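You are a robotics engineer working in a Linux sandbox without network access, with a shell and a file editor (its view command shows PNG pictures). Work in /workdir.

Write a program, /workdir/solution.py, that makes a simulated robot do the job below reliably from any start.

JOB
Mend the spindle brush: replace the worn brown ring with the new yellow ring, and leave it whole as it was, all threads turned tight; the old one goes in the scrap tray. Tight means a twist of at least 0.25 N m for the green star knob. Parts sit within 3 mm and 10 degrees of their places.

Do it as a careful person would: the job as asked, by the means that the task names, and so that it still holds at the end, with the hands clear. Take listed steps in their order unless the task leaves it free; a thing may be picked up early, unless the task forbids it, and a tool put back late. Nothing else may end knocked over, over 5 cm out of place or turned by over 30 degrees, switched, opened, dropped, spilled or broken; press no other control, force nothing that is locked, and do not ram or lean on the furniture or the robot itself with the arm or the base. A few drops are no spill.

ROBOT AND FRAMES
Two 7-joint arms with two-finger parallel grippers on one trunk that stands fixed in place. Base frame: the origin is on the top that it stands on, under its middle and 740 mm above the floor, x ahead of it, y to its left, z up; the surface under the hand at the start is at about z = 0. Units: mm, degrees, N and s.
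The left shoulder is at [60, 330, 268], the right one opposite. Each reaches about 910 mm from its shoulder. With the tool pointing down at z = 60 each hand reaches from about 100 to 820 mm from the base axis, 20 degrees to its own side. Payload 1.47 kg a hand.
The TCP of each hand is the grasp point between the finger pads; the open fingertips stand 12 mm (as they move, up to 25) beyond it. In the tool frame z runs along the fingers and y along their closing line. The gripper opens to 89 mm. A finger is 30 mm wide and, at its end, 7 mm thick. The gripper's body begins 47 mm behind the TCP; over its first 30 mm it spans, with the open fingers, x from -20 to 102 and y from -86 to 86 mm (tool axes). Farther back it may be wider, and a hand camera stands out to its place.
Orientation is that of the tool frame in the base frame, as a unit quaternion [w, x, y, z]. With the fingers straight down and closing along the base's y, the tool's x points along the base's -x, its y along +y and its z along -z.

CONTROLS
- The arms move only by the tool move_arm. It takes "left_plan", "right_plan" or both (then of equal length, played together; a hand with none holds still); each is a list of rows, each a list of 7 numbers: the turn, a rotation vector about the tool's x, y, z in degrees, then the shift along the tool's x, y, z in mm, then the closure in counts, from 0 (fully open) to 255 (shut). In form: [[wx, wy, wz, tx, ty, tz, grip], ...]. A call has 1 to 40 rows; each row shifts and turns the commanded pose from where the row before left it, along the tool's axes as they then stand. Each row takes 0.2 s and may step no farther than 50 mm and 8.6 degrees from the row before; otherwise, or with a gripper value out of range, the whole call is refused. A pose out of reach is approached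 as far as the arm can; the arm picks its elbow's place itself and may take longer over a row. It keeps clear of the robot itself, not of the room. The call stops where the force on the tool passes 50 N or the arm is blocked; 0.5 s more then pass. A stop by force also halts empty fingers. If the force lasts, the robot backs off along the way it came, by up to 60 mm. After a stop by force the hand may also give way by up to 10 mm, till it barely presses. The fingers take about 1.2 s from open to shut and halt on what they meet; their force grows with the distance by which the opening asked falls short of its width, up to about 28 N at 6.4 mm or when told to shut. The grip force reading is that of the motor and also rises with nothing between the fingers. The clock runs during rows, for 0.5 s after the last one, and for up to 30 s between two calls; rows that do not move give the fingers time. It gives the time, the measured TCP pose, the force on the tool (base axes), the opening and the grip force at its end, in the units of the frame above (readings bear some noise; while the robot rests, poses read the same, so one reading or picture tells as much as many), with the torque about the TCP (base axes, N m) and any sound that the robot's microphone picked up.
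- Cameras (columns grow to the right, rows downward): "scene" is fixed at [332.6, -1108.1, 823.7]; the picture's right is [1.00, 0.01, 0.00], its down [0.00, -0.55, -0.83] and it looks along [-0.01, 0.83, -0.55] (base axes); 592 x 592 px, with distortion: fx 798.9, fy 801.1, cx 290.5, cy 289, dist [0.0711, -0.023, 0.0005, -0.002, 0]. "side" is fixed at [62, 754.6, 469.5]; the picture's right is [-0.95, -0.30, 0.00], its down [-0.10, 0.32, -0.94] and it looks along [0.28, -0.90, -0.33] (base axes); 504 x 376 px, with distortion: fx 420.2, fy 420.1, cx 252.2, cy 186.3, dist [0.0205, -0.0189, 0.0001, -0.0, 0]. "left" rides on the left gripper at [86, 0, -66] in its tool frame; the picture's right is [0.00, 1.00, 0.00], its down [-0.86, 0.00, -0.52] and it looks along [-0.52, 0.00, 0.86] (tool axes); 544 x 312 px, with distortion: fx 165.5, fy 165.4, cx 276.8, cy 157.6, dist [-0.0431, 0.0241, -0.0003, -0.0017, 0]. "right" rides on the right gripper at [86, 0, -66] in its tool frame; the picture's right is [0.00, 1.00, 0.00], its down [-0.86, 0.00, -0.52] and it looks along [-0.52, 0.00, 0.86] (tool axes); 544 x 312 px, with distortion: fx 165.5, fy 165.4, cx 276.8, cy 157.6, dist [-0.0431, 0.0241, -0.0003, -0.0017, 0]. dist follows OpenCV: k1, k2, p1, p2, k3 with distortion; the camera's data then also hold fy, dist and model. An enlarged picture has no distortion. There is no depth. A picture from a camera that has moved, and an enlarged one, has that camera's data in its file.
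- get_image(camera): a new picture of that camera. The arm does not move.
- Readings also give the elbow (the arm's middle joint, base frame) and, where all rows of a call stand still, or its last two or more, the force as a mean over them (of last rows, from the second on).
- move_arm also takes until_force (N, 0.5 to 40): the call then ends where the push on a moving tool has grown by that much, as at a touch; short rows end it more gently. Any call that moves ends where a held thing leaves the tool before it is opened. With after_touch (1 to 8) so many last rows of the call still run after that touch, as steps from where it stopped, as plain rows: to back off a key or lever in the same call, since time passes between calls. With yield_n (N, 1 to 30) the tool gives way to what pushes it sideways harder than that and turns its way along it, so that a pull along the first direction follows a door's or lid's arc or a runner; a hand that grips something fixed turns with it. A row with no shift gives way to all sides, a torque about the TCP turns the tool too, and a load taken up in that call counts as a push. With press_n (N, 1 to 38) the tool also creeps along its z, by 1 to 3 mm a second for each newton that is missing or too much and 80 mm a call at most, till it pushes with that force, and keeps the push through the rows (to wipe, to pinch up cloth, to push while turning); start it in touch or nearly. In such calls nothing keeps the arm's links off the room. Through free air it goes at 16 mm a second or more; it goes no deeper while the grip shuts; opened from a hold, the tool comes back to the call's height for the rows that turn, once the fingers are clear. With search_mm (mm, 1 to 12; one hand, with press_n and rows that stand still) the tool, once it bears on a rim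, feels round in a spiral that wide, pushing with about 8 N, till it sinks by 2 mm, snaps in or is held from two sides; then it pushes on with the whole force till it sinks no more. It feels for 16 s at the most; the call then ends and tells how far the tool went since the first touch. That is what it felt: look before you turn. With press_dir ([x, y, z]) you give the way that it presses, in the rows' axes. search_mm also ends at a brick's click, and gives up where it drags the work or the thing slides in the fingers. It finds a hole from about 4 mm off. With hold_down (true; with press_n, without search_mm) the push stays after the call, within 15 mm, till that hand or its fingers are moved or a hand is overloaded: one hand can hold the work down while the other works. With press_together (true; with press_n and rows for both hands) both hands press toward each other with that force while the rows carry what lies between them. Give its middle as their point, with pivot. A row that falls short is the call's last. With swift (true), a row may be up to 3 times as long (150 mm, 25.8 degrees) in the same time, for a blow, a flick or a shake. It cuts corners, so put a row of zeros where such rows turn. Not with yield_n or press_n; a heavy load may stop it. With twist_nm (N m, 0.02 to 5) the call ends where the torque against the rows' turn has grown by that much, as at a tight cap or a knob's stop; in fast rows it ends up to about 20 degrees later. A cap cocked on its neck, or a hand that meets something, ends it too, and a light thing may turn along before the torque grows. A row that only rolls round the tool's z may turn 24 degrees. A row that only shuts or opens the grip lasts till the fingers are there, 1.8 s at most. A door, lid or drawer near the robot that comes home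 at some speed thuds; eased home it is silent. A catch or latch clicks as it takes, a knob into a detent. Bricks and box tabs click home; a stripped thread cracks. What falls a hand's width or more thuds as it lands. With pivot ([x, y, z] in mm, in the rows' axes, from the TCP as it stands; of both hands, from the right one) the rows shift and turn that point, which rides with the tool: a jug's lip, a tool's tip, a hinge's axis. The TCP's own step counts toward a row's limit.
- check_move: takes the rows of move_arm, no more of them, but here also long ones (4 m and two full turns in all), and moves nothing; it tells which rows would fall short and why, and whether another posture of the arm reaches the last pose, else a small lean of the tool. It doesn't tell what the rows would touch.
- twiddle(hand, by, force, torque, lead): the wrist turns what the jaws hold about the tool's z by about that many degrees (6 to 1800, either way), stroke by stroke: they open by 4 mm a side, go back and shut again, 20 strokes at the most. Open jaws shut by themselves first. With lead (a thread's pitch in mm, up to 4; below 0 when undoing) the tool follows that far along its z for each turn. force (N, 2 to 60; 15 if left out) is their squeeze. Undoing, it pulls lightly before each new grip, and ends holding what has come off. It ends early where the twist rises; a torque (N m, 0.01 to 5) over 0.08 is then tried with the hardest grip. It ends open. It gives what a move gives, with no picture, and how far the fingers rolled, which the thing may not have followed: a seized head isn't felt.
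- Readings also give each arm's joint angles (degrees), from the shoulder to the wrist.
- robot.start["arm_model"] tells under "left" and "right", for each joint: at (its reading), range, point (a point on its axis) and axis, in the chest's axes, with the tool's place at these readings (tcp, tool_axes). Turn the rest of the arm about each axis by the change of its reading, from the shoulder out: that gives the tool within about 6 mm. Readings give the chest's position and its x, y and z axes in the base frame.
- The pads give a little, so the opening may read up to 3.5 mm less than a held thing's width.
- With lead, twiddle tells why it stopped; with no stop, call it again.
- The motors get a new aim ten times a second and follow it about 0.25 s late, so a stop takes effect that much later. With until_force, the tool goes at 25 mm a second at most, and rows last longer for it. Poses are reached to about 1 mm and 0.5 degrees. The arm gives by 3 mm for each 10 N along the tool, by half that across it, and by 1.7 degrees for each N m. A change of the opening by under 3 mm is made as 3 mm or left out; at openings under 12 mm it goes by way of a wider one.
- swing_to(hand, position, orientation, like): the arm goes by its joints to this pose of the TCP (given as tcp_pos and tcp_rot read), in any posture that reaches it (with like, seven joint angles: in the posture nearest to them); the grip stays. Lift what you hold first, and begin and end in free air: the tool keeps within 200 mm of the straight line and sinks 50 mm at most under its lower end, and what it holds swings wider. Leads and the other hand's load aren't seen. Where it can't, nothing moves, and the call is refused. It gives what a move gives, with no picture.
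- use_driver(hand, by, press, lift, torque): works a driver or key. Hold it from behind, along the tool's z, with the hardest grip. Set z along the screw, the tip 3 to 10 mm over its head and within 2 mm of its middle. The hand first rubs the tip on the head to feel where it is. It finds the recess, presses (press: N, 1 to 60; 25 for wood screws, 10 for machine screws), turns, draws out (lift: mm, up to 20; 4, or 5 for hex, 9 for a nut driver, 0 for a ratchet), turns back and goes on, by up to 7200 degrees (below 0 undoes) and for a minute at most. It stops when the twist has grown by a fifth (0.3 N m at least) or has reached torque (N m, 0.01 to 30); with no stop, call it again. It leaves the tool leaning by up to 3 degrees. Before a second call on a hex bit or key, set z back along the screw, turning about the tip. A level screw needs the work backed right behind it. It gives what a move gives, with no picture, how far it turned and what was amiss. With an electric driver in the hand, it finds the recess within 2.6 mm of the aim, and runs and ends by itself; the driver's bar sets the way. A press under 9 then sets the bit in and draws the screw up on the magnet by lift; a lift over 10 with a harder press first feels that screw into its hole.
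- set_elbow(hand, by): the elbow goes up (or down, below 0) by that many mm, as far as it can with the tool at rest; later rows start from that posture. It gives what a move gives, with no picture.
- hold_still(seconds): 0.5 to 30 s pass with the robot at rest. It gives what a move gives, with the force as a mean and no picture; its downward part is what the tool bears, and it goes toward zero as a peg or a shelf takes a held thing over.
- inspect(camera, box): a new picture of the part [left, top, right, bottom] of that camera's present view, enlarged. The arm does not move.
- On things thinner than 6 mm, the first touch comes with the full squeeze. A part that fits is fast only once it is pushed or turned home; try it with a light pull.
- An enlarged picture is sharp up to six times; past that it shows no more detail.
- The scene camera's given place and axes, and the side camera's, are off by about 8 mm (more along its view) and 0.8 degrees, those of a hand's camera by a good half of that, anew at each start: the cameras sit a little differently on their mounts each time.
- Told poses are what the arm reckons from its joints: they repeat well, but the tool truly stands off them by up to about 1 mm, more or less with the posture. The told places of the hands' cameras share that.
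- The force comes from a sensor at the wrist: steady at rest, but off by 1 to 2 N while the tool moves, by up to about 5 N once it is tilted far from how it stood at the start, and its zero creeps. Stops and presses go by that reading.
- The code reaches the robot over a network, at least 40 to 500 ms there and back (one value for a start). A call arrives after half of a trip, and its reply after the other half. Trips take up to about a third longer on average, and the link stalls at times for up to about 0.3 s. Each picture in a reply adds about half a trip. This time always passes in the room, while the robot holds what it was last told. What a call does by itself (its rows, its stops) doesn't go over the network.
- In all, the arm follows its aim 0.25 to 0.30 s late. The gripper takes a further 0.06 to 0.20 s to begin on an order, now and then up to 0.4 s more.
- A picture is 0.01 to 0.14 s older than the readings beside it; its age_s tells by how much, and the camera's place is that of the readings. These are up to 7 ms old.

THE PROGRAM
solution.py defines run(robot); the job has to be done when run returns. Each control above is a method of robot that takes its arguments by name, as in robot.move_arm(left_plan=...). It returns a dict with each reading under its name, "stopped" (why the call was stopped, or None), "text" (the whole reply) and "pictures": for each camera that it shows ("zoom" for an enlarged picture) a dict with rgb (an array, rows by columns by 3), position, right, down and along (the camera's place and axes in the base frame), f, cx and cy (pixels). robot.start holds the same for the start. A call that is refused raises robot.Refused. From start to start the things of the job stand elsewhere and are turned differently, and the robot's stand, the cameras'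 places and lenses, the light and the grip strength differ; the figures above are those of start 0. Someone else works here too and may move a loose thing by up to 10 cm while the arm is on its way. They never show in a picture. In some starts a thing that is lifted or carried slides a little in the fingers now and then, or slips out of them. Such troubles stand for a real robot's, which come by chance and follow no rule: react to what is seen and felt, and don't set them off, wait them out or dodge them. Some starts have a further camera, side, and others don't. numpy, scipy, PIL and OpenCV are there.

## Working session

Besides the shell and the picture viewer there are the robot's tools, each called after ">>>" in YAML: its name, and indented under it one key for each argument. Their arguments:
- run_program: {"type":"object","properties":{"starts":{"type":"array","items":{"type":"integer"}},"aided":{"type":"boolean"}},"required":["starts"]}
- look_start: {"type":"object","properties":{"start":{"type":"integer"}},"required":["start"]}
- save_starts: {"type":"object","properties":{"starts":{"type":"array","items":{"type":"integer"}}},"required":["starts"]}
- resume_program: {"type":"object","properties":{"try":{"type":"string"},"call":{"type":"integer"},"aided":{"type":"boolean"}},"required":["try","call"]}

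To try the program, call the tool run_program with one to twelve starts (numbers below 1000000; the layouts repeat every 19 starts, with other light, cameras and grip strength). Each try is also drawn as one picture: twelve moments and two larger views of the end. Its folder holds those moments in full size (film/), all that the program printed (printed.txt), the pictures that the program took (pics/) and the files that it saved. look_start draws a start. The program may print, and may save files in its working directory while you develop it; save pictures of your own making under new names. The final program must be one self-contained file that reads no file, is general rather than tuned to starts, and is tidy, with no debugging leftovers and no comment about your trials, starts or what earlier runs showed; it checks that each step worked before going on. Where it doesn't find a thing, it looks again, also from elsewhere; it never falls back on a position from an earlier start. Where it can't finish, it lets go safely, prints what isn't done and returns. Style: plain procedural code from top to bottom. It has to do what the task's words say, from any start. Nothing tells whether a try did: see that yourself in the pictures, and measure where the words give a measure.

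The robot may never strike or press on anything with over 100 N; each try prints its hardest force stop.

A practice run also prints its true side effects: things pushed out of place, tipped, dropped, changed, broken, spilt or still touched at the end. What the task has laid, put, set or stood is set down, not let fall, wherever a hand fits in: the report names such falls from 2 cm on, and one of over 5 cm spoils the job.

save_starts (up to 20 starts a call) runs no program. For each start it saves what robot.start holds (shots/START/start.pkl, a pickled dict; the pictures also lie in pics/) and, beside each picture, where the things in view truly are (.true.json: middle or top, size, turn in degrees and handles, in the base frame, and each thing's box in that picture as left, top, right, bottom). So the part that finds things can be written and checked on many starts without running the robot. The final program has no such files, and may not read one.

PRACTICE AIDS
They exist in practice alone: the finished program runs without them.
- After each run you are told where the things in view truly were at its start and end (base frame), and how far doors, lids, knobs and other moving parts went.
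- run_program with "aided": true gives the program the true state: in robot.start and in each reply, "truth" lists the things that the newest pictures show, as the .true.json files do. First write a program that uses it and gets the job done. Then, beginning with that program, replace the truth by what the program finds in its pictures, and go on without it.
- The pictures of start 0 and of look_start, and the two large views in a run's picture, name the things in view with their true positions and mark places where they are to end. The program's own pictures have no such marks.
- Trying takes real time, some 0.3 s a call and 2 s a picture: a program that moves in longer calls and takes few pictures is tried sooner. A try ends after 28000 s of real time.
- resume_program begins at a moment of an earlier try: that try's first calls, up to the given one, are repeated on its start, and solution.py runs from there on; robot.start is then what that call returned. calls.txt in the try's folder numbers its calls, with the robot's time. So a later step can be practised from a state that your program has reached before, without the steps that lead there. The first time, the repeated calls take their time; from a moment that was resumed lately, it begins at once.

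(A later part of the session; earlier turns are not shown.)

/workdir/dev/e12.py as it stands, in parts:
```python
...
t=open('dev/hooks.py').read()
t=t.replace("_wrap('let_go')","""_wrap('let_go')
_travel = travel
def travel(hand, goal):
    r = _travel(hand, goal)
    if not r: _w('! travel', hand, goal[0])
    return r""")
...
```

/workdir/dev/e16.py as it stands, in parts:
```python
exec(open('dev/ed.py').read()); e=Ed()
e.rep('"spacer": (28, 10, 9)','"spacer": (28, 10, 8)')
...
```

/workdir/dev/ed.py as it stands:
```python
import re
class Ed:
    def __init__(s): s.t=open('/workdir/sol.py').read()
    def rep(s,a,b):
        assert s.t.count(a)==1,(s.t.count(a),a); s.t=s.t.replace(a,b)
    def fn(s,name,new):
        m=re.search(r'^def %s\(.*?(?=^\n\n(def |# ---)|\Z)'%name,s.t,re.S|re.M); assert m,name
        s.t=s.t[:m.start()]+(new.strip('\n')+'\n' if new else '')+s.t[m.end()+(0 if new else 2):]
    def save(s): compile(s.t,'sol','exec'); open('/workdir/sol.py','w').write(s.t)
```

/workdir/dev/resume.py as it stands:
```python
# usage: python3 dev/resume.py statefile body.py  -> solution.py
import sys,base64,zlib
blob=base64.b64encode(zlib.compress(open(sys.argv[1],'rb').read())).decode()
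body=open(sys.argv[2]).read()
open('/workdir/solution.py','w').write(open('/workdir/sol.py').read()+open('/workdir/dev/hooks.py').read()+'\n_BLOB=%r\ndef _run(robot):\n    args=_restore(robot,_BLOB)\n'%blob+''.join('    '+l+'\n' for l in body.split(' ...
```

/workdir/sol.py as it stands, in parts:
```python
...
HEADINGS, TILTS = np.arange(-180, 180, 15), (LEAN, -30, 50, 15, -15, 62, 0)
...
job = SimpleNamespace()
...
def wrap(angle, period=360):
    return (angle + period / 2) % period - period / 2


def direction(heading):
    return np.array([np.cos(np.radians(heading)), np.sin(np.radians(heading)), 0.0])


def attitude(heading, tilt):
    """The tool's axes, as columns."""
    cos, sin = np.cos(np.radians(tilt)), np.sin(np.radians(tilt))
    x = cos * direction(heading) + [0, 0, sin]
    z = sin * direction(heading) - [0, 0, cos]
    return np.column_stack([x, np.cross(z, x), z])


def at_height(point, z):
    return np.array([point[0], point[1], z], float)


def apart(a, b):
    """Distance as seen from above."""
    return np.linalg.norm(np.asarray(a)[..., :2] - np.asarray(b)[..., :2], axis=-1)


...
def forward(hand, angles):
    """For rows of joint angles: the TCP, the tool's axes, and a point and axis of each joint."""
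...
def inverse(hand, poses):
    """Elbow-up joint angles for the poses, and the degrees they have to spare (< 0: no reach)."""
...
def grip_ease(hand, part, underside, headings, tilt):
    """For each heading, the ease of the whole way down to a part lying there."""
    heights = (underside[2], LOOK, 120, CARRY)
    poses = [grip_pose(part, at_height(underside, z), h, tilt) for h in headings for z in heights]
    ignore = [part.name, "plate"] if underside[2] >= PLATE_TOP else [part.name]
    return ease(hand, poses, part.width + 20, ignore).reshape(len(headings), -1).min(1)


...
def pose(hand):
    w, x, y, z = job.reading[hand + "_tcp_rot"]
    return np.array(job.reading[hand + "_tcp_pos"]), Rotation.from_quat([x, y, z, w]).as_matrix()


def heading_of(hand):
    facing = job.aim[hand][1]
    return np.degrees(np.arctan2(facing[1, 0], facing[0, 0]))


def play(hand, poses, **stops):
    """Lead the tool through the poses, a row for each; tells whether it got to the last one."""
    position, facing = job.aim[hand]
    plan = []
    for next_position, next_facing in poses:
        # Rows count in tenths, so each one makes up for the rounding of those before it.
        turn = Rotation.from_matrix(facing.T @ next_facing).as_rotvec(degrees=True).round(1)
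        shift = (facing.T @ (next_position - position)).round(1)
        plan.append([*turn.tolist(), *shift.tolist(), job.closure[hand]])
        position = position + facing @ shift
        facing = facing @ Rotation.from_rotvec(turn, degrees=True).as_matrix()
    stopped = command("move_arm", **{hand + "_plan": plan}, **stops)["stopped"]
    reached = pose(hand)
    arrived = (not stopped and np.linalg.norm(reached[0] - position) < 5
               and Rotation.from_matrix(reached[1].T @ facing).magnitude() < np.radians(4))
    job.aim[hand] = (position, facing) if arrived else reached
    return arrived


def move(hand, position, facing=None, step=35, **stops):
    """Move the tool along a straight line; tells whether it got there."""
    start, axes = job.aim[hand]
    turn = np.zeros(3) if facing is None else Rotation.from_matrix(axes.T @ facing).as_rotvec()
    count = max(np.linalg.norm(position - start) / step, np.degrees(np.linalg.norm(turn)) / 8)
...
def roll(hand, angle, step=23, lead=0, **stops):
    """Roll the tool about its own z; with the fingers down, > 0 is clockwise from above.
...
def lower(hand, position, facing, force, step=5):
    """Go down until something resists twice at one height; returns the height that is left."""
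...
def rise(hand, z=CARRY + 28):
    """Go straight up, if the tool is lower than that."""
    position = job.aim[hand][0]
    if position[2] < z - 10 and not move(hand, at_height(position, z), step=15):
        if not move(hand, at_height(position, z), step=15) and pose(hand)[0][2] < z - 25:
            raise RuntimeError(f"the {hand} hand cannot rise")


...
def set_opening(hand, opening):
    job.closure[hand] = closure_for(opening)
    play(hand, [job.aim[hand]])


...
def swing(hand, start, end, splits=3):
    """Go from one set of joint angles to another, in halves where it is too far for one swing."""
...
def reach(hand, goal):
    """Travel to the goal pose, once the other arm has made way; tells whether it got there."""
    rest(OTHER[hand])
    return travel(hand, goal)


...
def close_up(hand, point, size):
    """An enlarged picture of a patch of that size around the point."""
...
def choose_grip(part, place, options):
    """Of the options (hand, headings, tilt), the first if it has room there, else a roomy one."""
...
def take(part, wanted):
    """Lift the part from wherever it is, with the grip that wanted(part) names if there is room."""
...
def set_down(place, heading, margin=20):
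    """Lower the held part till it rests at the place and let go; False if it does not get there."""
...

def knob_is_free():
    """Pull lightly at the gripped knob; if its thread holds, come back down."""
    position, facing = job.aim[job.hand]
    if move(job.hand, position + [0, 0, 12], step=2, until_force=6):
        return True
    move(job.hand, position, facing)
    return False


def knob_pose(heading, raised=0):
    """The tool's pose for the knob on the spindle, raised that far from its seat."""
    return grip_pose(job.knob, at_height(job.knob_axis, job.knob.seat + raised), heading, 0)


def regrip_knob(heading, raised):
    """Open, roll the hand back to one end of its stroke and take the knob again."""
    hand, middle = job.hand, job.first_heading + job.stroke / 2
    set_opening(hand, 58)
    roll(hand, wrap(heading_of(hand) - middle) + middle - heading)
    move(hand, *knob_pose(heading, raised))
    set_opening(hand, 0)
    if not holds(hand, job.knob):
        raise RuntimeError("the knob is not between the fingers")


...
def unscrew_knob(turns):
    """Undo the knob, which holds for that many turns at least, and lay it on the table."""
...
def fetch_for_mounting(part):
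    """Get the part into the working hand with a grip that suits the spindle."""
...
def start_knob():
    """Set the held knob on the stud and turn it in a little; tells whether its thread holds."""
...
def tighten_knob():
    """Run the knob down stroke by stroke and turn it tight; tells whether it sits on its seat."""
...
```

```bash
cd /workdir && for f in runs/*/log.txt; do n=$(grep -c "left the tool\|thud" $f); [ $n -gt 0 ] && { echo "== $f"; grep -B3 -A1 "left the tool\|thud" $f | grep -v likeness | cut -c1-170 | sed 's/  */ /g' | head -12; }; done 2>/dev/null | head -170
```

```text
== runs/026_start37/log.txt
 156.0 . 84 mo l [223.6 128.2 195.5] F [-0.6 1. 7.3] Mz 0.0 w 38.8 J 50 -42 0 158 1 64 155 stopped in row 6 (left hand): the force on the tool changed by as much as
 156.8 . 85 mo l [223.7 126.8 194. ] F [-1.6 1. 18.2] Mz 0.01 w 38.5 J 50 -42 1 158 1 64 155 
 156.8 < knob_is_free = False 
 158.7 . 86 mo l [223.6 126.9 194.1] F [0.4 0.1 0.3] Mz -0.01 w 58.1 J 50 -42 1 158 1 64 155 heard: thud
 162.1 . 87 mo l [222.7 129.8 183.8] F [0.8 0.1 0.2] Mz -0.01 w 58.1 J 118 -74 -52 155 -50 90 -112 
== runs/026_start38/log.txt
 514.2 . 289 mo r [279.3 -7.9 26.8] F [ 0.7 0.4 -0.2] Mz 0.01 w 60.1 J 54 9 2 146 0 25 -139 
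 514.2 < lower right [279.2 -9.1 26.9] _ 8 = -0.09 
 516.2 . 290 mo r [279.3 -7.9 27. ] F [ 0.6 0.3 -0.1] Mz 0.0 w 42.8 J 54 9 2 146 0 25 -139 
 519.8 . 291 mo r [278.8 -8.9 243. ] F [ 0.5 0.3 -0.1] Mz -0.01 w 29.9 J 52 -16 3 132 1 64 -140 stopped in row 15 (right hand): the held thing left the tool; the comm
 520.6 . 292 mo r [278.8 -8.9 242.9] F [ 0.5 0.3 -0.1] Mz -0.01 w 0.0 J 52 -16 3 131 1 64 -140 
== runs/026_start39/log.txt
 207.5 > rest right
 210.3 . 107 sw l [352.3 -5.5 241.7] F [-0.4 0.1 0.5] Mz 0.04 w 55.2 J 40 -19 0 142 43 40 -79 
 212.4 . 108 mo l [351.8 -5.6 61.1] F [-0.4 0.4 0.2] Mz 0.04 w 55.2 J 45 8 0 144 85 24 -124 
 214.2 . 109 mo l [352.6 -6.4 45.1] F [-1. 0.3 3.3] Mz 0.04 w 17.2 J 45 11 0 142 89 24 -129 stopped in row 5 (left hand): the held thing left the tool; the comma
 215.1 . 110 mo l [352.5 -5.9 44.5] F [-0.2 0.7 1.2] Mz 0.02 w 0.0 J 45 11 0 142 90 24 -129 stopped in row 2 (left hand): the force on the tool changed by as much
== runs/026_start45/log.txt
 243.6 > set_down [208. 40. 0.] -150
 243.6 > rest right
 245.2 . 123 sw l [210.6 40.8 241.6] F [-0.2 -0.3 -0.8] Mz -0.01 w 55.6 J 40 -22 0 140 33 78 -122 
 246.9 . 124 mo l [210.3 41.4 124.6] F [-0.2 -0.1 -0.2] Mz 0.01 w 14.1 J 41 -10 1 149 40 60 -134 stopped in row 6 (left hand): the held thing left the tool; the comma
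 246.9 < set_down = False 
== runs/026_start48/log.txt
 573.7 . 253 mo l [353.2 45.6 28.8] F [-0.1 0.6 0.5] Mz 0.03 w 60.7 J 29 12 4 144 73 34 -137 
 573.7 < lower left [353.4 45.5 28.7] _ 8 = 0.13 
 576.1 . 254 mo l [353.2 45.5 28.8] F [-0.3 0.1 1.2] Mz 0.03 w 39.1 J 29 12 4 144 73 34 -137 
 579.5 . 255 mo l [352.9 45.8 203.4] F [-0.2 0.9 0.6] Mz 0.04 w 13.6 J 30 -16 0 143 45 52 -104 stopped in row 13 (left hand): the held thing left the tool; the comm
 581.1 . 256 mo l [353. 45.5 243.5] F [-0.3 0.7 0.5] Mz 0.05 w 0.0 J 29 -19 0 140 41 57 -99 
```

```bash
cd /workdir && ls runs/026_start48 runs/026_start48/pics | head -120 | tr '\n' ' '; grep -v "> rest\|< measure" runs/026_start48/log.txt | sed -n '/> put_on flange/,$p' | cut -c1-170 | sed 's/  */ /g' | head -50
```

```text
runs/026_start48: calls.txt film film.png log.txt pics printed.txt solution.py state_043_unscrew_knob.pkl state_089_take_off.pkl state_101_take_off.pkl state_114_take_off.pkl state_126_take_off.pkl state_139_take_off.pkl state_151_scrap.pkl state_167_put_on.pkl state_184_put_on.pkl state_200_put_on.pkl state_216_put_on.pkl state_232_put_on.pkl state_248_put_on.pkl  runs/026_start48/pics: 000_left.json 000_left.png 000_right.json 000_right.png 000_scene.json 000_scene.png 000_side.json 000_side.png 006_left.json 006_left.png 007_right.json 007_right.png 013_zoom.json 013_zoom.png 016_zoom.json 016_zoom.png 018_zoom.json 018_zoom.png 021_zoom.json 021_zoom.png 023_zoom.json 023_zoom.png 026_zoom.json 026_zoom.png 028_zoom.json 028_zoom.png 035_zoom.json 035_zoom.png 038_zoom.json 038_zoom.png 041_zoom.json 041_zoom.png 044_zoom.json 044_zoom.png 046_zoom.json 046_zoom.png 048_zoom.json 048_zoom.png 051_zoom.json 051_zoom.png 057_zoom.json 057_zoom.png 135_zoom.json 135_zoom.png 164_zoom.json 164_zoom.png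 196_left.json 196_left.png 205_left.json 205_left.png 210_zoom.json 210_zoom.png 216_zoom.json 216_zoom.png 227_zoom.json 227_zoom.png 234_zoom.json 234_zoom.png 244_zoom.json 244_zoom.png 251_zoom.json 251_zoom.png 262_zoom.json 262_zoom.png 268_zoom.json 268_zoom.png 279_zoom.json 279_zoom.png 285_zoom.json 285_zoom.png 296_zoom.json 296_zoom.png 303_left.json 303_left.png 305_left.json 305_left.png 307_left.json 307_left.png 309_left.json 309_left.png 313_right.json 313_right.png 315_right.json 315_right.png 317_right.json 317_right.png 321_zoom.json 321_zoom.png  565.3 > put_on flange
 565.3 > take flange 
 565.3 < choose_grip flange [352. 40. 0.] ((left,_,35),(left,_,35),(right,_,35),(left,_,-30)) = (left,-105,35) 
 567.4 . 249 sw l [353.7 43.8 243.9] F [-0.5 0.5 0.4] Mz 0.06 w 74.8 J 26 -18 2 139 42 58 -99 
 569.3 . 250 mo l [352.7 44.1 73.1] F [0. 0.7 0. ] Mz 0.03 w 60.7 J 30 4 3 146 64 37 -127 
 569.3 . 251 inspect
 569.3 < likeness pic flange [352. 40. 0.] 35 = (_,_) 1.00 [352. 42. 0.]
 569.3 < fit_edges pic flange [352. 42. 0.] 5 0 = ([352.4 41.7 0. ],0,0.69) 
 569.3 < choose_grip flange [352.4 41.7 0. ] ((left,_,35),(left,[-105],35)) = (left,-105,35) 
 571.5 . 252 mo l [353.4 44.9 58.6] F [0. 0.5 0.3] Mz 0.03 w 60.7 J 30 6 3 146 67 36 -131 
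 573.7 . 253 mo l [353.2 45.6 28.8] F [-0.1 0.6 0.5] Mz 0.03 w 60.7 J 29 12 4 144 73 34 -137 
 573.7 < lower left [353.4 45.5 28.7] _ 8 = 0.13 
 576.1 . 254 mo l [353.2 45.5 28.8] F [-0.3 0.1 1.2] Mz 0.03 w 39.1 J 29 12 4 144 73 34 -137 
 579.5 . 255 mo l [352.9 45.8 203.4] F [-0.2 0.9 0.6] Mz 0.04 w 13.6 J 30 -16 0 143 45 52 -104 stopped in row 13 (left hand): the held thing left the tool; the comm
 581.1 . 256 mo l [353. 45.5 243.5] F [-0.3 0.7 0.5] Mz 0.05 w 0.0 J 29 -19 0 140 41 57 -99 
 581.1 > look_for flange left
 583.3 . 257 mo l [353.1 45.5 243.4] F [0. 0.8 0.5] Mz 0.02 w 60.5 J 29 -19 0 140 41 57 -99 
 583.3 > search flange left ()
 583.3 . 258 get_image
 583.3 < likeness pic flange [250. 0. 0.] 700 = (_,_) 0.30 [339.5 47.5 0. ]
 583.3 < spot pic flange () = False None
 586.8 . 259 sw l [259.9 190.5 450.5] F [-0.2 1.3 0. ] Mz 0.1 w 60.5 J 19 -19 -1 100 17 126 -145 
 586.8 . 260 get_image
 586.8 < likeness pic flange [250. 0. 0.] 700 = (_,_) 0.24 [ 598.5 -607. 0. ]
 586.8 < spot pic flange () = False None
 589.7 . 261 sw l [303.3 351.5 450.4] F [-0.1 1. 0.4] Mz 0.05 w 60.5 J -20 -19 -2 100 17 126 -144 
 589.7 . 262 get_image
 589.7 < likeness pic flange [250. 0. 0.] 700 = (_,_) 0.31 [360.5 40.5 0. ]
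 589.7 < spot pic flange () = False None
 592.6 . 263 sw l [247. 487.2 450.5] F [-0.2 0.5 0.5] Mz 0.03 w 60.5 J -54 -19 -3 100 17 126 -144 
 592.6 . 264 get_image
 592.6 < likeness pic flange [250. 0. 0.] 700 = (_,_) 0.33 [206.5 -71.5 0. ]
 592.6 < spot pic flange () = False None
 595.5 . 265 sw l [350.2 407.1 470.3] F [ 0.1 -0.1 1.1] Mz 0.0 w 60.5 J -16 -27 1 102 0 106 -136 
 597.4 . 266 sw r [ 259.3 -190. 450. ] F [ 0.9 0.8 -0.5] Mz 0.07 w 75.2 J 18 -19 0 100 17 126 -145 
 597.4 . 267 get_image
 597.4 < likeness pic flange [250. 0. 0.] 700 = (_,_) 0.27 [ 448. -652.5 0. ]
 597.4 < spot pic flange () = False None
 600.5 . 268 sw r [ 303. -351.3 450.2] F [ 1.8 0.2 -0.5] Mz 0.12 w 75.2 J -19 -19 -2 100 17 126 -145 
 600.5 . 269 get_image
 600.5 < likeness pic flange [250. 0. 0.] 700 = (_,_) 0.30 [343. 58. 0.]
 600.5 < spot pic flange () = False None
 603.4 . 270 sw r [ 246.6 -487. 450.1] F [ 1.8 -0.5 -0.6] Mz 0.13 w 75.2 J -53 -19 -3 100 17 126 -144 
 603.4 . 271 get_image
 603.4 < likeness pic flange [250. 0. 0.] 700 = (_,_) 0.36 [346.5 68.5 0. ]
 603.4 < spot pic flange () = False None
 603.4 < search = False 
 603.4 > on_spindle flange
 606.7 . 272 sw r [ 359.8 -329.4 470. ] F [0.7 0.2 0.8] Mz 0.01 w 75.2 J -1 -27 1 102 0 105 -135 
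 609.0 . 273 sw l [225.1 31.4 242.2] F [-0.3 1.3 0.1] Mz 0.11 w 60.5 J 40 -18 0 137 34 78 -122 
```

```bash
cd /workdir && python3 - <<'E'
from PIL import Image
ims=[Image.open(f'runs/026_start48/pics/{n}.png').convert('RGB') for n in ('303_left','305_left','307_left','313_right')]
W=Image.new('RGB',(544*2*3//2,312*2*3//2))
for i,im in enumerate(ims): W.paste(im.resize((816,468),Image.BICUBIC),((i%2)*816,(i//2)*468))
W.save('/tmp/m.png')
E
for f in runs/*/log.txt; do grep -B2 "> look_for" $f | grep -c "" | tr '\n' ' '; done; echo; grep -l "left the tool" runs/*/log.txt runs/*/printed.txt | head -20
```

```text
0 0 0 0 3 3 0 0 0 0 0 0 0 0 3 0 3 3 3 0 0 3 0 0 3 3 11 23 0 0 3 0 0 0 0 3 7 0 3 0 3 3 0 
runs/026_start38/log.txt
runs/026_start39/log.txt
runs/026_start45/log.txt
runs/026_start48/log.txt
```

View /tmp/m.png

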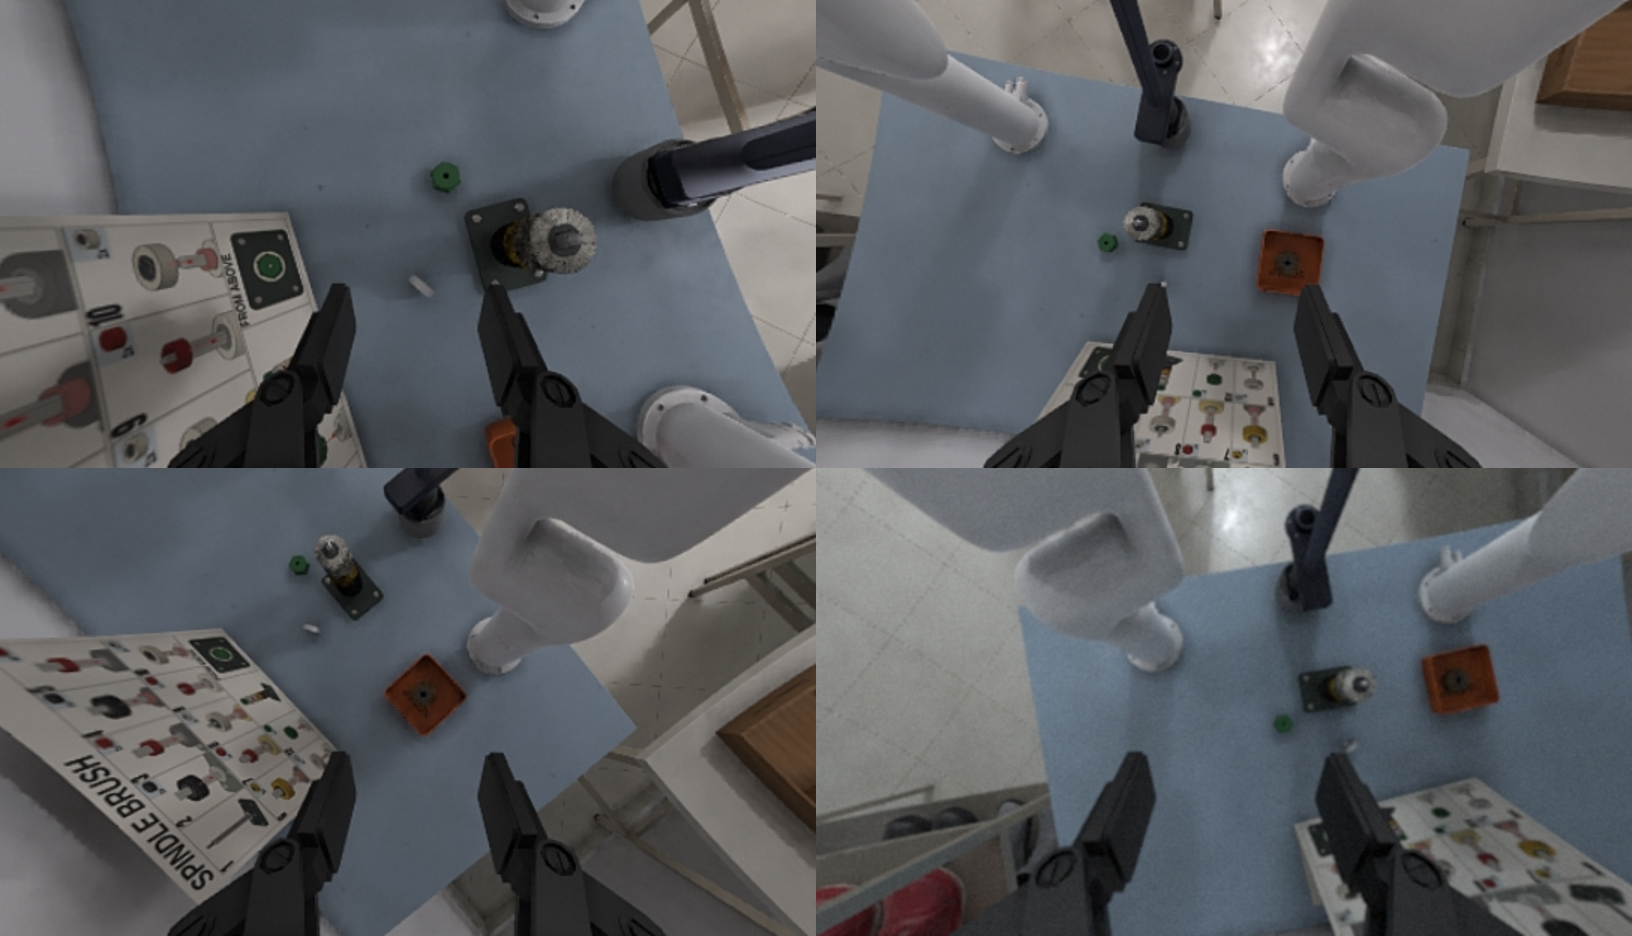

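```bash
cd /workdir && cat > /tmp/e.py <<'E'
exec(open('dev/ed.py').read()); e=Ed()
e.fn('knob_is_free','''
def knob_is_free():
    """Pull lightly at the gripped knob; it is free if it comes up."""
    before = pose(job.hand)[0][2]
    move(job.hand, job.aim[job.hand][0] + [0, 0, 20], step=2, until_force=6)
    return pose(job.hand)[0][2] - before > 3
''')
e.rep('''    roll(hand, wrap(heading_of(hand) - middle) + middle - heading)
    move(hand, *knob_pose(heading, raised))
''','''    roll(hand, wrap(heading_of(hand) - middle) + middle - heading)
    # A stop under a side load leaves the aim askew, which shows once the fingers are free.
    if apart(pose(hand)[0], job.aim[hand][0]) > 0.9:
        job.aim[hand] = pose(hand)
    move(hand, *knob_pose(heading, raised))
''')
e.save()
E
python3 /tmp/e.py
cat > /tmp/body.py <<'E'
global command
_c=command
def command(name,**k):
    r=_c(name,**k)
    if r.get('stopped'): print(r['text'][:700].split('\n')[0:2])
    return r
unscrew_knob(5)
E
python3 dev/resume.py runs/026_start37/state_046_unscrew_knob.pkl /tmp/body.py
```

```text
(no output)
```

>>> resume_program:
  try: "runs/026_start37"
  call: 46

```text
start 37: the program ran to its end; ended at 170 s after 45 calls; force stops 0; side effects: none; picture: runs/027_start37/film.png
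truly, at the start (base frame, mm): black ring middle [223.0, 130.0, 32.0], turned -90.0 degrees; black ring middle [223.0, 130.0, 58.0], turned -90.0 degrees; yellow ring middle [250.0, -26.0, 8.0], turned 57.0 degrees; white ring middle [223.0, 130.0, 110.0], turned -90.0 degrees; white ring middle [223.0, 130.0, 136.0], turned -90.0 degrees; silver flange middle [223.0, 130.0, 149.0], turned -90.0 degrees; green star knob middle [223.0, 130.0, 164.0], turned -90.0 degrees; worn brown ring middle [223.0, 130.0, 84.0], turned -90.0 degrees; brush scrap top [250.0, 415.0, 4.0], turned -87.0 degrees; leaflet middle [508.0, 230.0, 133.0], turned -104.0 degrees; scrap tray middle [250.0, 415.0, 15.0], turned -87.0 degrees
truly, at the end (base frame, mm): black ring middle [223.0, 130.0, 32.0], turned -90.0 degrees; black ring middle [223.0, 130.0, 58.0], turned -90.0 degrees; yellow ring middle [250.0, -26.0, 8.0], turned 57.0 degrees; white ring middle [223.0, 130.0, 110.0], turned -90.0 degrees; white ring middle [223.0, 130.0, 136.0], turned -90.0 degrees; silver flange middle [223.0, 130.0, 149.0], turned -90.0 degrees; green star knob middle [161.0, 17.0, 10.0], turned -133.0 degrees; worn brown ring middle [223.0, 130.0, 84.0], turned -90.0 degrees; brush scrap top [250.0, 415.0, 4.0], turned -87.0 degrees; leaflet middle [508.0, 230.0, 133.0], turned -104.0 degrees
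['clock: 141.1', 'left_tcp_pos: [223.0, 130.7, 186.9]']
['clock: 164.1', 'left_tcp_pos: [161.0, 16.2, 26.4]']
['clock: 165.2', 'left_tcp_pos: [160.8, 16.3, 26.4]']
```

```bash
cd /workdir && grep -v likeness runs/027_start37/log.txt | cut -c1-150 | sed 's/  */ /g' | sed -n '24,50p'; cat > /tmp/body.py <<'E'
r=command("move_arm", left_plan=[[0,0,0,0,0,2,0]]*1)
set_opening('left',0)
r=command("move_arm", left_plan=[[0,0,0,0,0,-2,255]]*6, until_force=6)
print(r['text'])
print(r['stopped'])
E
python3 dev/resume.py runs/026_start37/state_046_unscrew_knob.pkl /tmp/body.py
```

```text
 123.6 . 23 mo l [222.9 129. 184.9] F [0.5 0.2 0.2] Mz -0.01 w 58.1 J 119 -75 -53 154 -50 91 -111 
 125.6 . 24 mo l [223.6 129.8 185. ] F [2.2 2.5 2.8] Mz -0.05 w 40.2 J 119 -75 -52 154 -50 91 -111 
 129.0 . 25 mo l [223.3 129.6 186.1] F [4.8 2.6 0.8] Mz -0.05 w 39.5 J 51 -42 0 159 0 63 156 
 130.7 . 26 mo l [223.3 129.6 186. ] F [0.5 0.2 0.2] Mz 0.0 w 58.4 J 51 -42 0 159 0 63 156 
 134.2 . 27 mo l [223.1 129.4 185.7] F [0.4 0.2 0.4] Mz -0.01 w 58.4 J 119 -75 -52 154 -50 91 -111 
 135.0 . 28 mo l [222.7 129.4 185.5] F [0.5 0.2 0.2] Mz -0.01 w 58.4 J 119 -75 -52 155 -50 91 -111 
 136.4 . 29 mo l [223.1 129.9 185.7] F [0.5 0.6 0.7] Mz -0.02 w 39.5 J 119 -75 -52 155 -50 91 -111 
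 139.8 . 30 mo l [223. 130.7 186.9] F [2.3 5.6 3.1] Mz -0.04 w 38.8 J 51 -42 0 159 0 63 156 
 141.1 . 31 mo l [223. 130.7 186.9] F [0.8 0.3 1. ] Mz 0.04 w 38.8 J 51 -42 0 159 0 63 156 stopped in row 3 (left hand): the force on the tool cha
 141.1 < knob_is_free = False 
 142.5 . 32 mo l [222.2 129.3 186.7] F [0.4 0.1 0.3] Mz -0.01 w 58.4 J 51 -42 0 159 0 63 156 
 145.9 . 33 mo l [222.7 129.3 186.6] F [0.4 0. 0.2] Mz 0.0 w 58.4 J 119 -76 -52 154 -50 92 -112 
 146.7 . 34 mo l [223.6 129.8 186.5] F [0.2 0. 0.2] Mz -0.01 w 58.4 J 119 -75 -52 154 -50 92 -111 
 148.7 . 35 mo l [223.5 129.7 186.6] F [0.5 0. 0.3] Mz 0.02 w 42.0 J 119 -74 -52 154 -50 91 -111 
 152.1 . 36 mo l [223.1 129.2 187.6] F [ 0.5 -0.1 0.6] Mz -0.01 w 42.0 J 51 -42 0 159 0 63 156 
 154.7 . 37 mo l [222.8 129.7 208.1] F [ 0.5 0. -0.1] Mz -0.01 w 42.0 J 50 -43 0 156 0 67 156 
 154.7 < knob_is_free = True 
 154.7 > give_up_grip knob
 155.9 . 38 mo l [223.1 129.4 243.3] F [0.4 0.2 0. ] Mz -0.01 w 42.0 J 50 -44 1 151 0 74 156 
 155.9 > lay_aside left
 155.9 < choose_grip knob [160. 16. 0.] ((left,_,0)) = (left,30,0) 
 155.9 < free_place knob left 0 left = ([160. 16. 0.],30) 
 155.9 > set_down [160. 16. 0.] 30
 155.9 > rest right
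 158.2 . 39 sw l [159.7 15.7 241.6] F [0.4 0.1 0.1] Mz 0.0 w 42.0 J 71 -28 1 141 1 67 102 
 160.4 . 40 mo l [161.1 16.2 62.7] F [ 0.5 -0.1 -0.1] Mz -0.02 w 42.0 J 68 -8 5 157 1 30 101 
 162.2 . 41 mo l [160.5 16.2 35.1] F [0.6 0.2 0.1] Mz 0.0 w 42.0 J 67 -2 5 158 0 24 102 
```

>>> resume_program:
  try: "runs/026_start37"
  call: 46

```text
start 37: the program ran to its end; ended at 78 s after 3 calls; force stops 0; side effects: brush knob is still touched; picture: runs/028_start37/film.png
truly, at the start (base frame, mm): black ring middle [223.0, 130.0, 32.0], turned -90.0 degrees; black ring middle [223.0, 130.0, 58.0], turned -90.0 degrees; yellow ring middle [250.0, -26.0, 8.0], turned 57.0 degrees; white ring middle [223.0, 130.0, 110.0], turned -90.0 degrees; white ring middle [223.0, 130.0, 136.0], turned -90.0 degrees; silver flange middle [223.0, 130.0, 149.0], turned -90.0 degrees; green star knob middle [223.0, 130.0, 164.0], turned -90.0 degrees; worn brown ring middle [223.0, 130.0, 84.0], turned -90.0 degrees; brush scrap top [250.0, 415.0, 4.0], turned -87.0 degrees; leaflet middle [508.0, 230.0, 133.0], turned -104.0 degrees; scrap tray middle [250.0, 415.0, 15.0], turned -87.0 degrees
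truly, at the end (base frame, mm): black ring middle [223.0, 130.0, 32.0], turned -90.0 degrees; black ring middle [223.0, 130.0, 58.0], turned -90.0 degrees; yellow ring middle [250.0, -26.0, 8.0], turned 57.0 degrees; white ring middle [223.0, 130.0, 110.0], turned -90.0 degrees; white ring middle [223.0, 130.0, 136.0], turned -90.0 degrees; silver flange middle [223.0, 130.0, 149.0], turned -90.0 degrees; green star knob middle [223.0, 130.0, 164.0], turned -90.0 degrees; worn brown ring middle [223.0, 130.0, 84.0], turned -90.0 degrees; brush scrap top [250.0, 415.0, 4.0], turned -87.0 degrees; leaflet middle [508.0, 230.0, 133.0], turned -104.0 degrees; scrap tray middle [250.0, 415.0, 15.0], turned -87.0 degrees
clock: 78.1
left_tcp_pos: [223.4, 129.9, 179.2]
left_tcp_rot: [-0.001, 0.61, 0.792, -0.002]
left_force: [0.5, 0.4, 0.5]
left_moment: [-0.07, 0.01, -0.02]
left_width: 41.3
left_finger_force: 27.1
left_joint angles: [51.4, -41.6, -0.8, 160.2, -0.3, 61.4, 155.8]
left_elbow: [-36.0, 452.0, 522.0]
right_tcp_pos: [349.5, -252.4, 469.7]
right_tcp_rot: [0.0, 0.261, 0.965, 0.002]
right_force: [-0.1, -0.5, 0.0]
right_moment: [0.07, -0.01, 0.01]
right_width: 75.2
right_finger_force: 0.0
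right_joint angles: [16.6, -27.1, -1.1, 102.1, -0.3, 105.0, -134.2]
right_elbow: [-22.9, -356.1, 552.8]
left joints allow a turn about the tool's z of: [360.0, -80.0]
chest position: [-0.0, -0.1, 267.9]
chest axes: [[1.0, 0.0, 0.0], [0.0, 1.0, 0.0], [0.0, 0.0, 1.0]]
stopped in row 3 (left hand): the force on the tool changed by as much as was asked; the commanded pose now lies on the row's line, as far along as the tool got
stopped in row 3 (left hand): the force on the tool changed by as much as was asked; the commanded pose now lies on the row's line, as far along as the tool got
```

```bash
cd /workdir && cat > /tmp/e.py <<'E'
exec(open('dev/ed.py').read()); e=Ed()
e.fn('play','''
def play(hand, poses, **stops):
    """Lead the tool through the poses, a row for each; tells whether it got to the last one."""
    position, facing = job.aim[hand]
    shares = np.linspace(0, 1, 201)[:, None]
    plan, positions, facings = [], [], []
    for next_position, next_facing in poses:
        # Rows count in tenths, so each one makes up for the rounding of those before it.
        turn = Rotation.from_matrix(facing.T @ next_facing).as_rotvec(degrees=True).round(1)
        shift = (facing.T @ (next_position - position)).round(1)
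        plan.append([*turn.tolist(), *shift.tolist(), job.closure[hand]])
        positions += list(position + shares * (facing @ shift))
        facings += list(facing @ Rotation.from_rotvec(shares * turn, degrees=True).as_matrix())
        position, facing = positions[-1], facings[-1]
    stopped = command("move_arm", **{hand + "_plan": plan}, **stops)["stopped"]
    # A stop leaves the arm's aim on the line of the rows, as far along as the tool got.
    reached = pose(hand)
    misses = np.hypot(np.linalg.norm(positions - reached[0], axis=1),
                      70 * Rotation.from_matrix(reached[1].T @ facings).magnitude())
    index = np.argmin(misses) if stopped else -1
    job.aim[hand] = (positions[index], facings[index]) if misses[index] < 6 else reached
    return not stopped and misses[index] < 6
''')
e.rep('''    # A stop under a side load leaves the aim askew, which shows once the fingers are free.
    if apart(pose(hand)[0], job.aim[hand][0]) > 0.9:
        job.aim[hand] = pose(hand)
''','')
e.save()
E
python3 /tmp/e.py
cat > /tmp/body.py <<'E'
rng=np.random.default_rng(0)
rise('left')
for i in range(14):
    goal=(np.array([300,60,300.])+rng.uniform(-50,50,3), attitude(rng.uniform(-150,-60),35))
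    end=inverse('left',[goal])[0][0]
    req=forward('left',end[None])[0][0]
    swing('left',np.array(job.reading['left_joint angles']),end)
    a=pose('left')[0]-req
    errs=[]
    for k in range(3):
        g=goal[0]+rng.uniform(-25,25,3)
        move('left',g); errs.append(pose('left')[0]-g)
    print(np.round(a,2).tolist(),np.round(np.mean(errs,0),2).tolist(),np.round(np.std(errs,0),2).tolist())
E
python3 dev/resume.py runs/026_start37/state_046_unscrew_knob.pkl /tmp/body.py
```

```text
(no output)
```

>>> resume_program:
  try: "runs/026_start37"
  call: 46

```text
start 37: the program ran to its end; ended at 138 s after 57 calls; force stops 0; side effects: none; picture: runs/029_start37/film.png
truly, at the start (base frame, mm): black ring middle [223.0, 130.0, 32.0], turned -90.0 degrees; black ring middle [223.0, 130.0, 58.0], turned -90.0 degrees; yellow ring middle [250.0, -26.0, 8.0], turned 57.0 degrees; white ring middle [223.0, 130.0, 110.0], turned -90.0 degrees; white ring middle [223.0, 130.0, 136.0], turned -90.0 degrees; silver flange middle [223.0, 130.0, 149.0], turned -90.0 degrees; green star knob middle [223.0, 130.0, 164.0], turned -90.0 degrees; worn brown ring middle [223.0, 130.0, 84.0], turned -90.0 degrees; brush scrap top [250.0, 415.0, 4.0], turned -87.0 degrees; leaflet middle [508.0, 230.0, 133.0], turned -104.0 degrees; scrap tray middle [250.0, 415.0, 15.0], turned -87.0 degrees
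truly, at the end (base frame, mm): black ring middle [223.0, 130.0, 32.0], turned -90.0 degrees; black ring middle [223.0, 130.0, 58.0], turned -90.0 degrees; yellow ring middle [250.0, -26.0, 8.0], turned 57.0 degrees; white ring middle [223.0, 130.0, 110.0], turned -90.0 degrees; white ring middle [223.0, 130.0, 136.0], turned -90.0 degrees; silver flange middle [223.0, 130.0, 149.0], turned -90.0 degrees; green star knob middle [223.0, 130.0, 164.0], turned -90.0 degrees; worn brown ring middle [223.0, 130.0, 84.0], turned -90.0 degrees; brush scrap top [250.0, 415.0, 4.0], turned -87.0 degrees; leaflet middle [508.0, 230.0, 133.0], turned -104.0 degrees
[0.4, -0.08, 0.3] [-0.64, 0.24, -0.42] [0.06, 0.39, 0.12]
[-0.16, 0.03, -0.47] [0.13, -0.09, 0.22] [0.07, 0.29, 0.23]
[0.38, -0.18, 0.15] [-0.48, 0.75, -0.14] [0.12, 0.07, 0.2]
[-0.18, -0.45, -0.09] [0.23, 1.02, -0.01] [0.14, 0.33, 0.11]
[-0.15, -0.16, -0.31] [0.27, -0.01, 0.49] [0.19, 0.19, 0.25]
[0.4, 0.25, -0.01] [-0.62, -0.08, -0.21] [0.11, 0.31, 0.18]
[-0.09, 0.2, -0.27] [0.16, 0.1, 0.26] [0.34, 0.22, 0.3]
[-0.39, -0.07, 0.24] [0.35, -0.02, -0.2] [0.11, 0.22, 0.12]
[0.09, 0.01, -0.48] [-0.33, 0.31, 0.17] [0.17, 0.33, 0.42]
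[-0.21, -0.33, -0.07] [-0.13, 0.43, -0.11] [0.16, 0.03, 0.29]
[0.49, 0.29, 0.63] [-0.8, -0.21, -0.77] [0.4, 0.35, 0.34]
[0.45, 0.05, -0.4] [-0.37, -0.16, 0.12] [0.36, 0.23, 0.14]
[0.22, -0.08, 0.22] [-0.3, -0.06, -0.53] [0.41, 0.2, 0.22]
[0.13, 0.57, 0.11] [-0.08, -0.55, -0.35] [0.51, 0.29, 0.28]
```

```bash
cd /workdir && cat > /tmp/e.py <<'E'
exec(open('dev/ed.py').read()); e=Ed()
e.rep('''            job.aim[hand] = pose(hand)
            return not reply["stopped"]''','''            job.aim[hand] = pose(hand) if reply["stopped"] else (tcp[0], facing[0])
            return not reply["stopped"]''')
e.save()
E
python3 /tmp/e.py
cat > /tmp/body.py <<'E'
k=job.knob; hand=job.hand
print(k.place, job.axis, job.heading)
take(k, lambda p:(hand,HEADINGS,0))
c=np.array([330.,-110,0])
set_down(c, choose_grip(k,c,[(hand,HEADINGS,0)])[1])
e1=grip_ease(hand,k,c,HEADINGS,62); e2=grip_ease(hand,k,c+[0,0,10],HEADINGS,-28)
print(np.round(e1),np.round(e2))
h=HEADINGS[np.argmax(np.minimum(e1,e2))]
take(k, lambda p:(hand,np.array([h]),62))
print(job.held)
centre=job.held.offset+attitude(h,62).T@[0,0,10]
def P(z,t,off=centre):
    f=attitude(h,t); return at_height(c,z)-f@off, f
reach(hand,P(215,-28)); move(hand,*P(50,-28)); print(lower(hand,*P(12,-28),4,step=2))
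set_opening(hand,70); rise(hand)
reach(hand,(at_height(c,120)-40*direction(h),attitude(h,31)))
close_up(hand,c+[0,0,20],110); print([t for t in job.reading['truth'] if 'knob' in t['name']])
move(hand,*P(80,62)); close_up(hand,c+[0,0,20],110)
print(lower(hand,*P(20,62),8)); set_opening(hand,0); rise(hand)
reach(hand,P(215,-28)); move(hand,*P(50,-28)); close_up(hand,c+[0,0,50],80); print(lower(hand,*P(4,-28),4,step=2))
set_opening(hand,70); rise(hand)
reach(hand,(at_height(c,120)-40*direction(h),attitude(h,31)))
close_up(hand,c+[0,0,20],110); print([t for t in job.reading['truth'] if 'knob' in t['name']])
job.held=None; k.place=c
fetch_for_mounting(k); print(start_knob()); print(tighten_knob())
print([t for t in job.reading.get('truth',[]) if 'knob' in t['name']])
E
python3 dev/resume.py runs/026_start48/state_089_take_off.pkl /tmp/body.py
```

```text
(no output)
```

>>> resume_program:
  try: "runs/026_start48"
  call: 89
  aided: true

```text
start 48: the program crashed; ended at 590 s after 126 calls; force stops 0; side effects: brush knob is still touched; picture: runs/030_start48/film.png
truly, at the start (base frame, mm): black ring middle [223.0, 30.0, 32.0], turned -90.0 degrees; red spacer middle [223.0, 30.0, 45.0], turned -90.0 degrees; black ring middle [223.0, 30.0, 58.0], turned -90.0 degrees; red spacer middle [223.0, 30.0, 71.0], turned -90.0 degrees; yellow ring middle [152.0, -139.0, 8.0], turned 95.0 degrees; red spacer middle [223.0, 30.0, 97.0], turned -90.0 degrees; white ring middle [223.0, 30.0, 110.0], turned -90.0 degrees; red spacer middle [223.0, 30.0, 123.0], turned -90.0 degrees; white ring middle [223.0, 30.0, 136.0], turned -90.0 degrees; silver flange middle [223.0, 30.0, 149.0], turned -90.0 degrees; green star knob middle [223.0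, 30.0, 164.0], turned -90.0 degrees; worn brown ring middle [223.0, 30.0, 84.0], turned -90.0 degrees; brush scrap top [250.0, 315.0, 4.0], turned -87.0 degrees; leaflet middle [585.0, 125.0, 133.0], turned -86.0 degrees; scrap tray middle [250.0, 315.0, 15.0], turned -87.0 degrees
truly, at the end (base frame, mm): black ring middle [223.0, 30.0, 32.0], turned -91.0 degrees; red spacer middle [223.0, 30.0, 45.0], turned -91.0 degrees; black ring middle [223.0, 30.0, 58.0], turned -91.0 degrees; red spacer middle [223.0, 30.0, 71.0], turned -91.0 degrees; yellow ring middle [152.0, -139.0, 8.0], turned 95.0 degrees; red spacer middle [223.0, 30.0, 96.0], turned -92.0 degrees; white ring middle [223.0, 30.0, 109.0], turned -93.0 degrees; red spacer middle [223.0, 30.0, 122.0], turned -95.0 degrees; white ring middle [223.0, 30.0, 135.0], turned -95.0 degrees; silver flange middle [223.0, 30.0, 148.0], turned -107.0 degrees; green star knob middle [223.0, 29.0, 163.0], turned -37.0 degrees; worn brown ring middle [223.0, 30.0, 84.0], turned -92.0 degrees; brush scrap top [250.0, 315.0, 4.0], turned -87.0 degrees; scrap tray middle [250.0, 315.0, 15.0], turned -87.0 degrees; leaflet middle [585.0, 125.0, 133.0], turned -86.0 degrees
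[280. -80.   0.] [222.8  30.4   0. ] -150
[ -22.  -45.  -31.   -5.   38.   32.   20.   -8. -173.  -46.  -13.   17.   16.    3.   -0.    3.   20. -200. -200. -200. -200. -200. -200. -200.] [ 39.  42.  53.  40.  18.   7.  10.   6.  12.  32.  55.  70.  55.  59.  65.  61.  43.  24.   5. -14. -44. -18.   1.  20.]
namespace(part=namespace(name='knob', kind='knob', seat=154, width=40, height=20, place=None, yaw=0, mounted=False), hand='left', heading=np.int64(60), tilt=62, yaw=0, offset=array([-19.5,  -0. ,  23.4]))
7.787258849095952
[{'name': 'green star knob', 'centre': [334.0, -112.0, 19.0], 'size': [43.0, 38.0, 20.0], 'yaw': -30.0, 'tilt': 90, 'foot_top_z': [-9.0, 47.0]}]
0.29999999999999716
12.387258849095952
[]
False
Traceback (most recent call last):
  File "solution.py", line 1374, in run
    try: _run(robot)
         ~~~~^^^^^^^
  File "solution.py", line 1405, in _run
    fetch_for_mounting(k); print(start_knob()); print(tighten_knob())
                                                      ~~~~~~~~~~~~^^
  File "solution.py", line 1357, in g
    return f(*a)
  File "solution.py", line 1318, in g
    try: r = f(*a, **k)
             ~^^^^^^^^^
  File "solution.py", line 1203, in tighten_knob
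    raise RuntimeError("the knob does not get tight")
RuntimeError: the knob does not get tight
```

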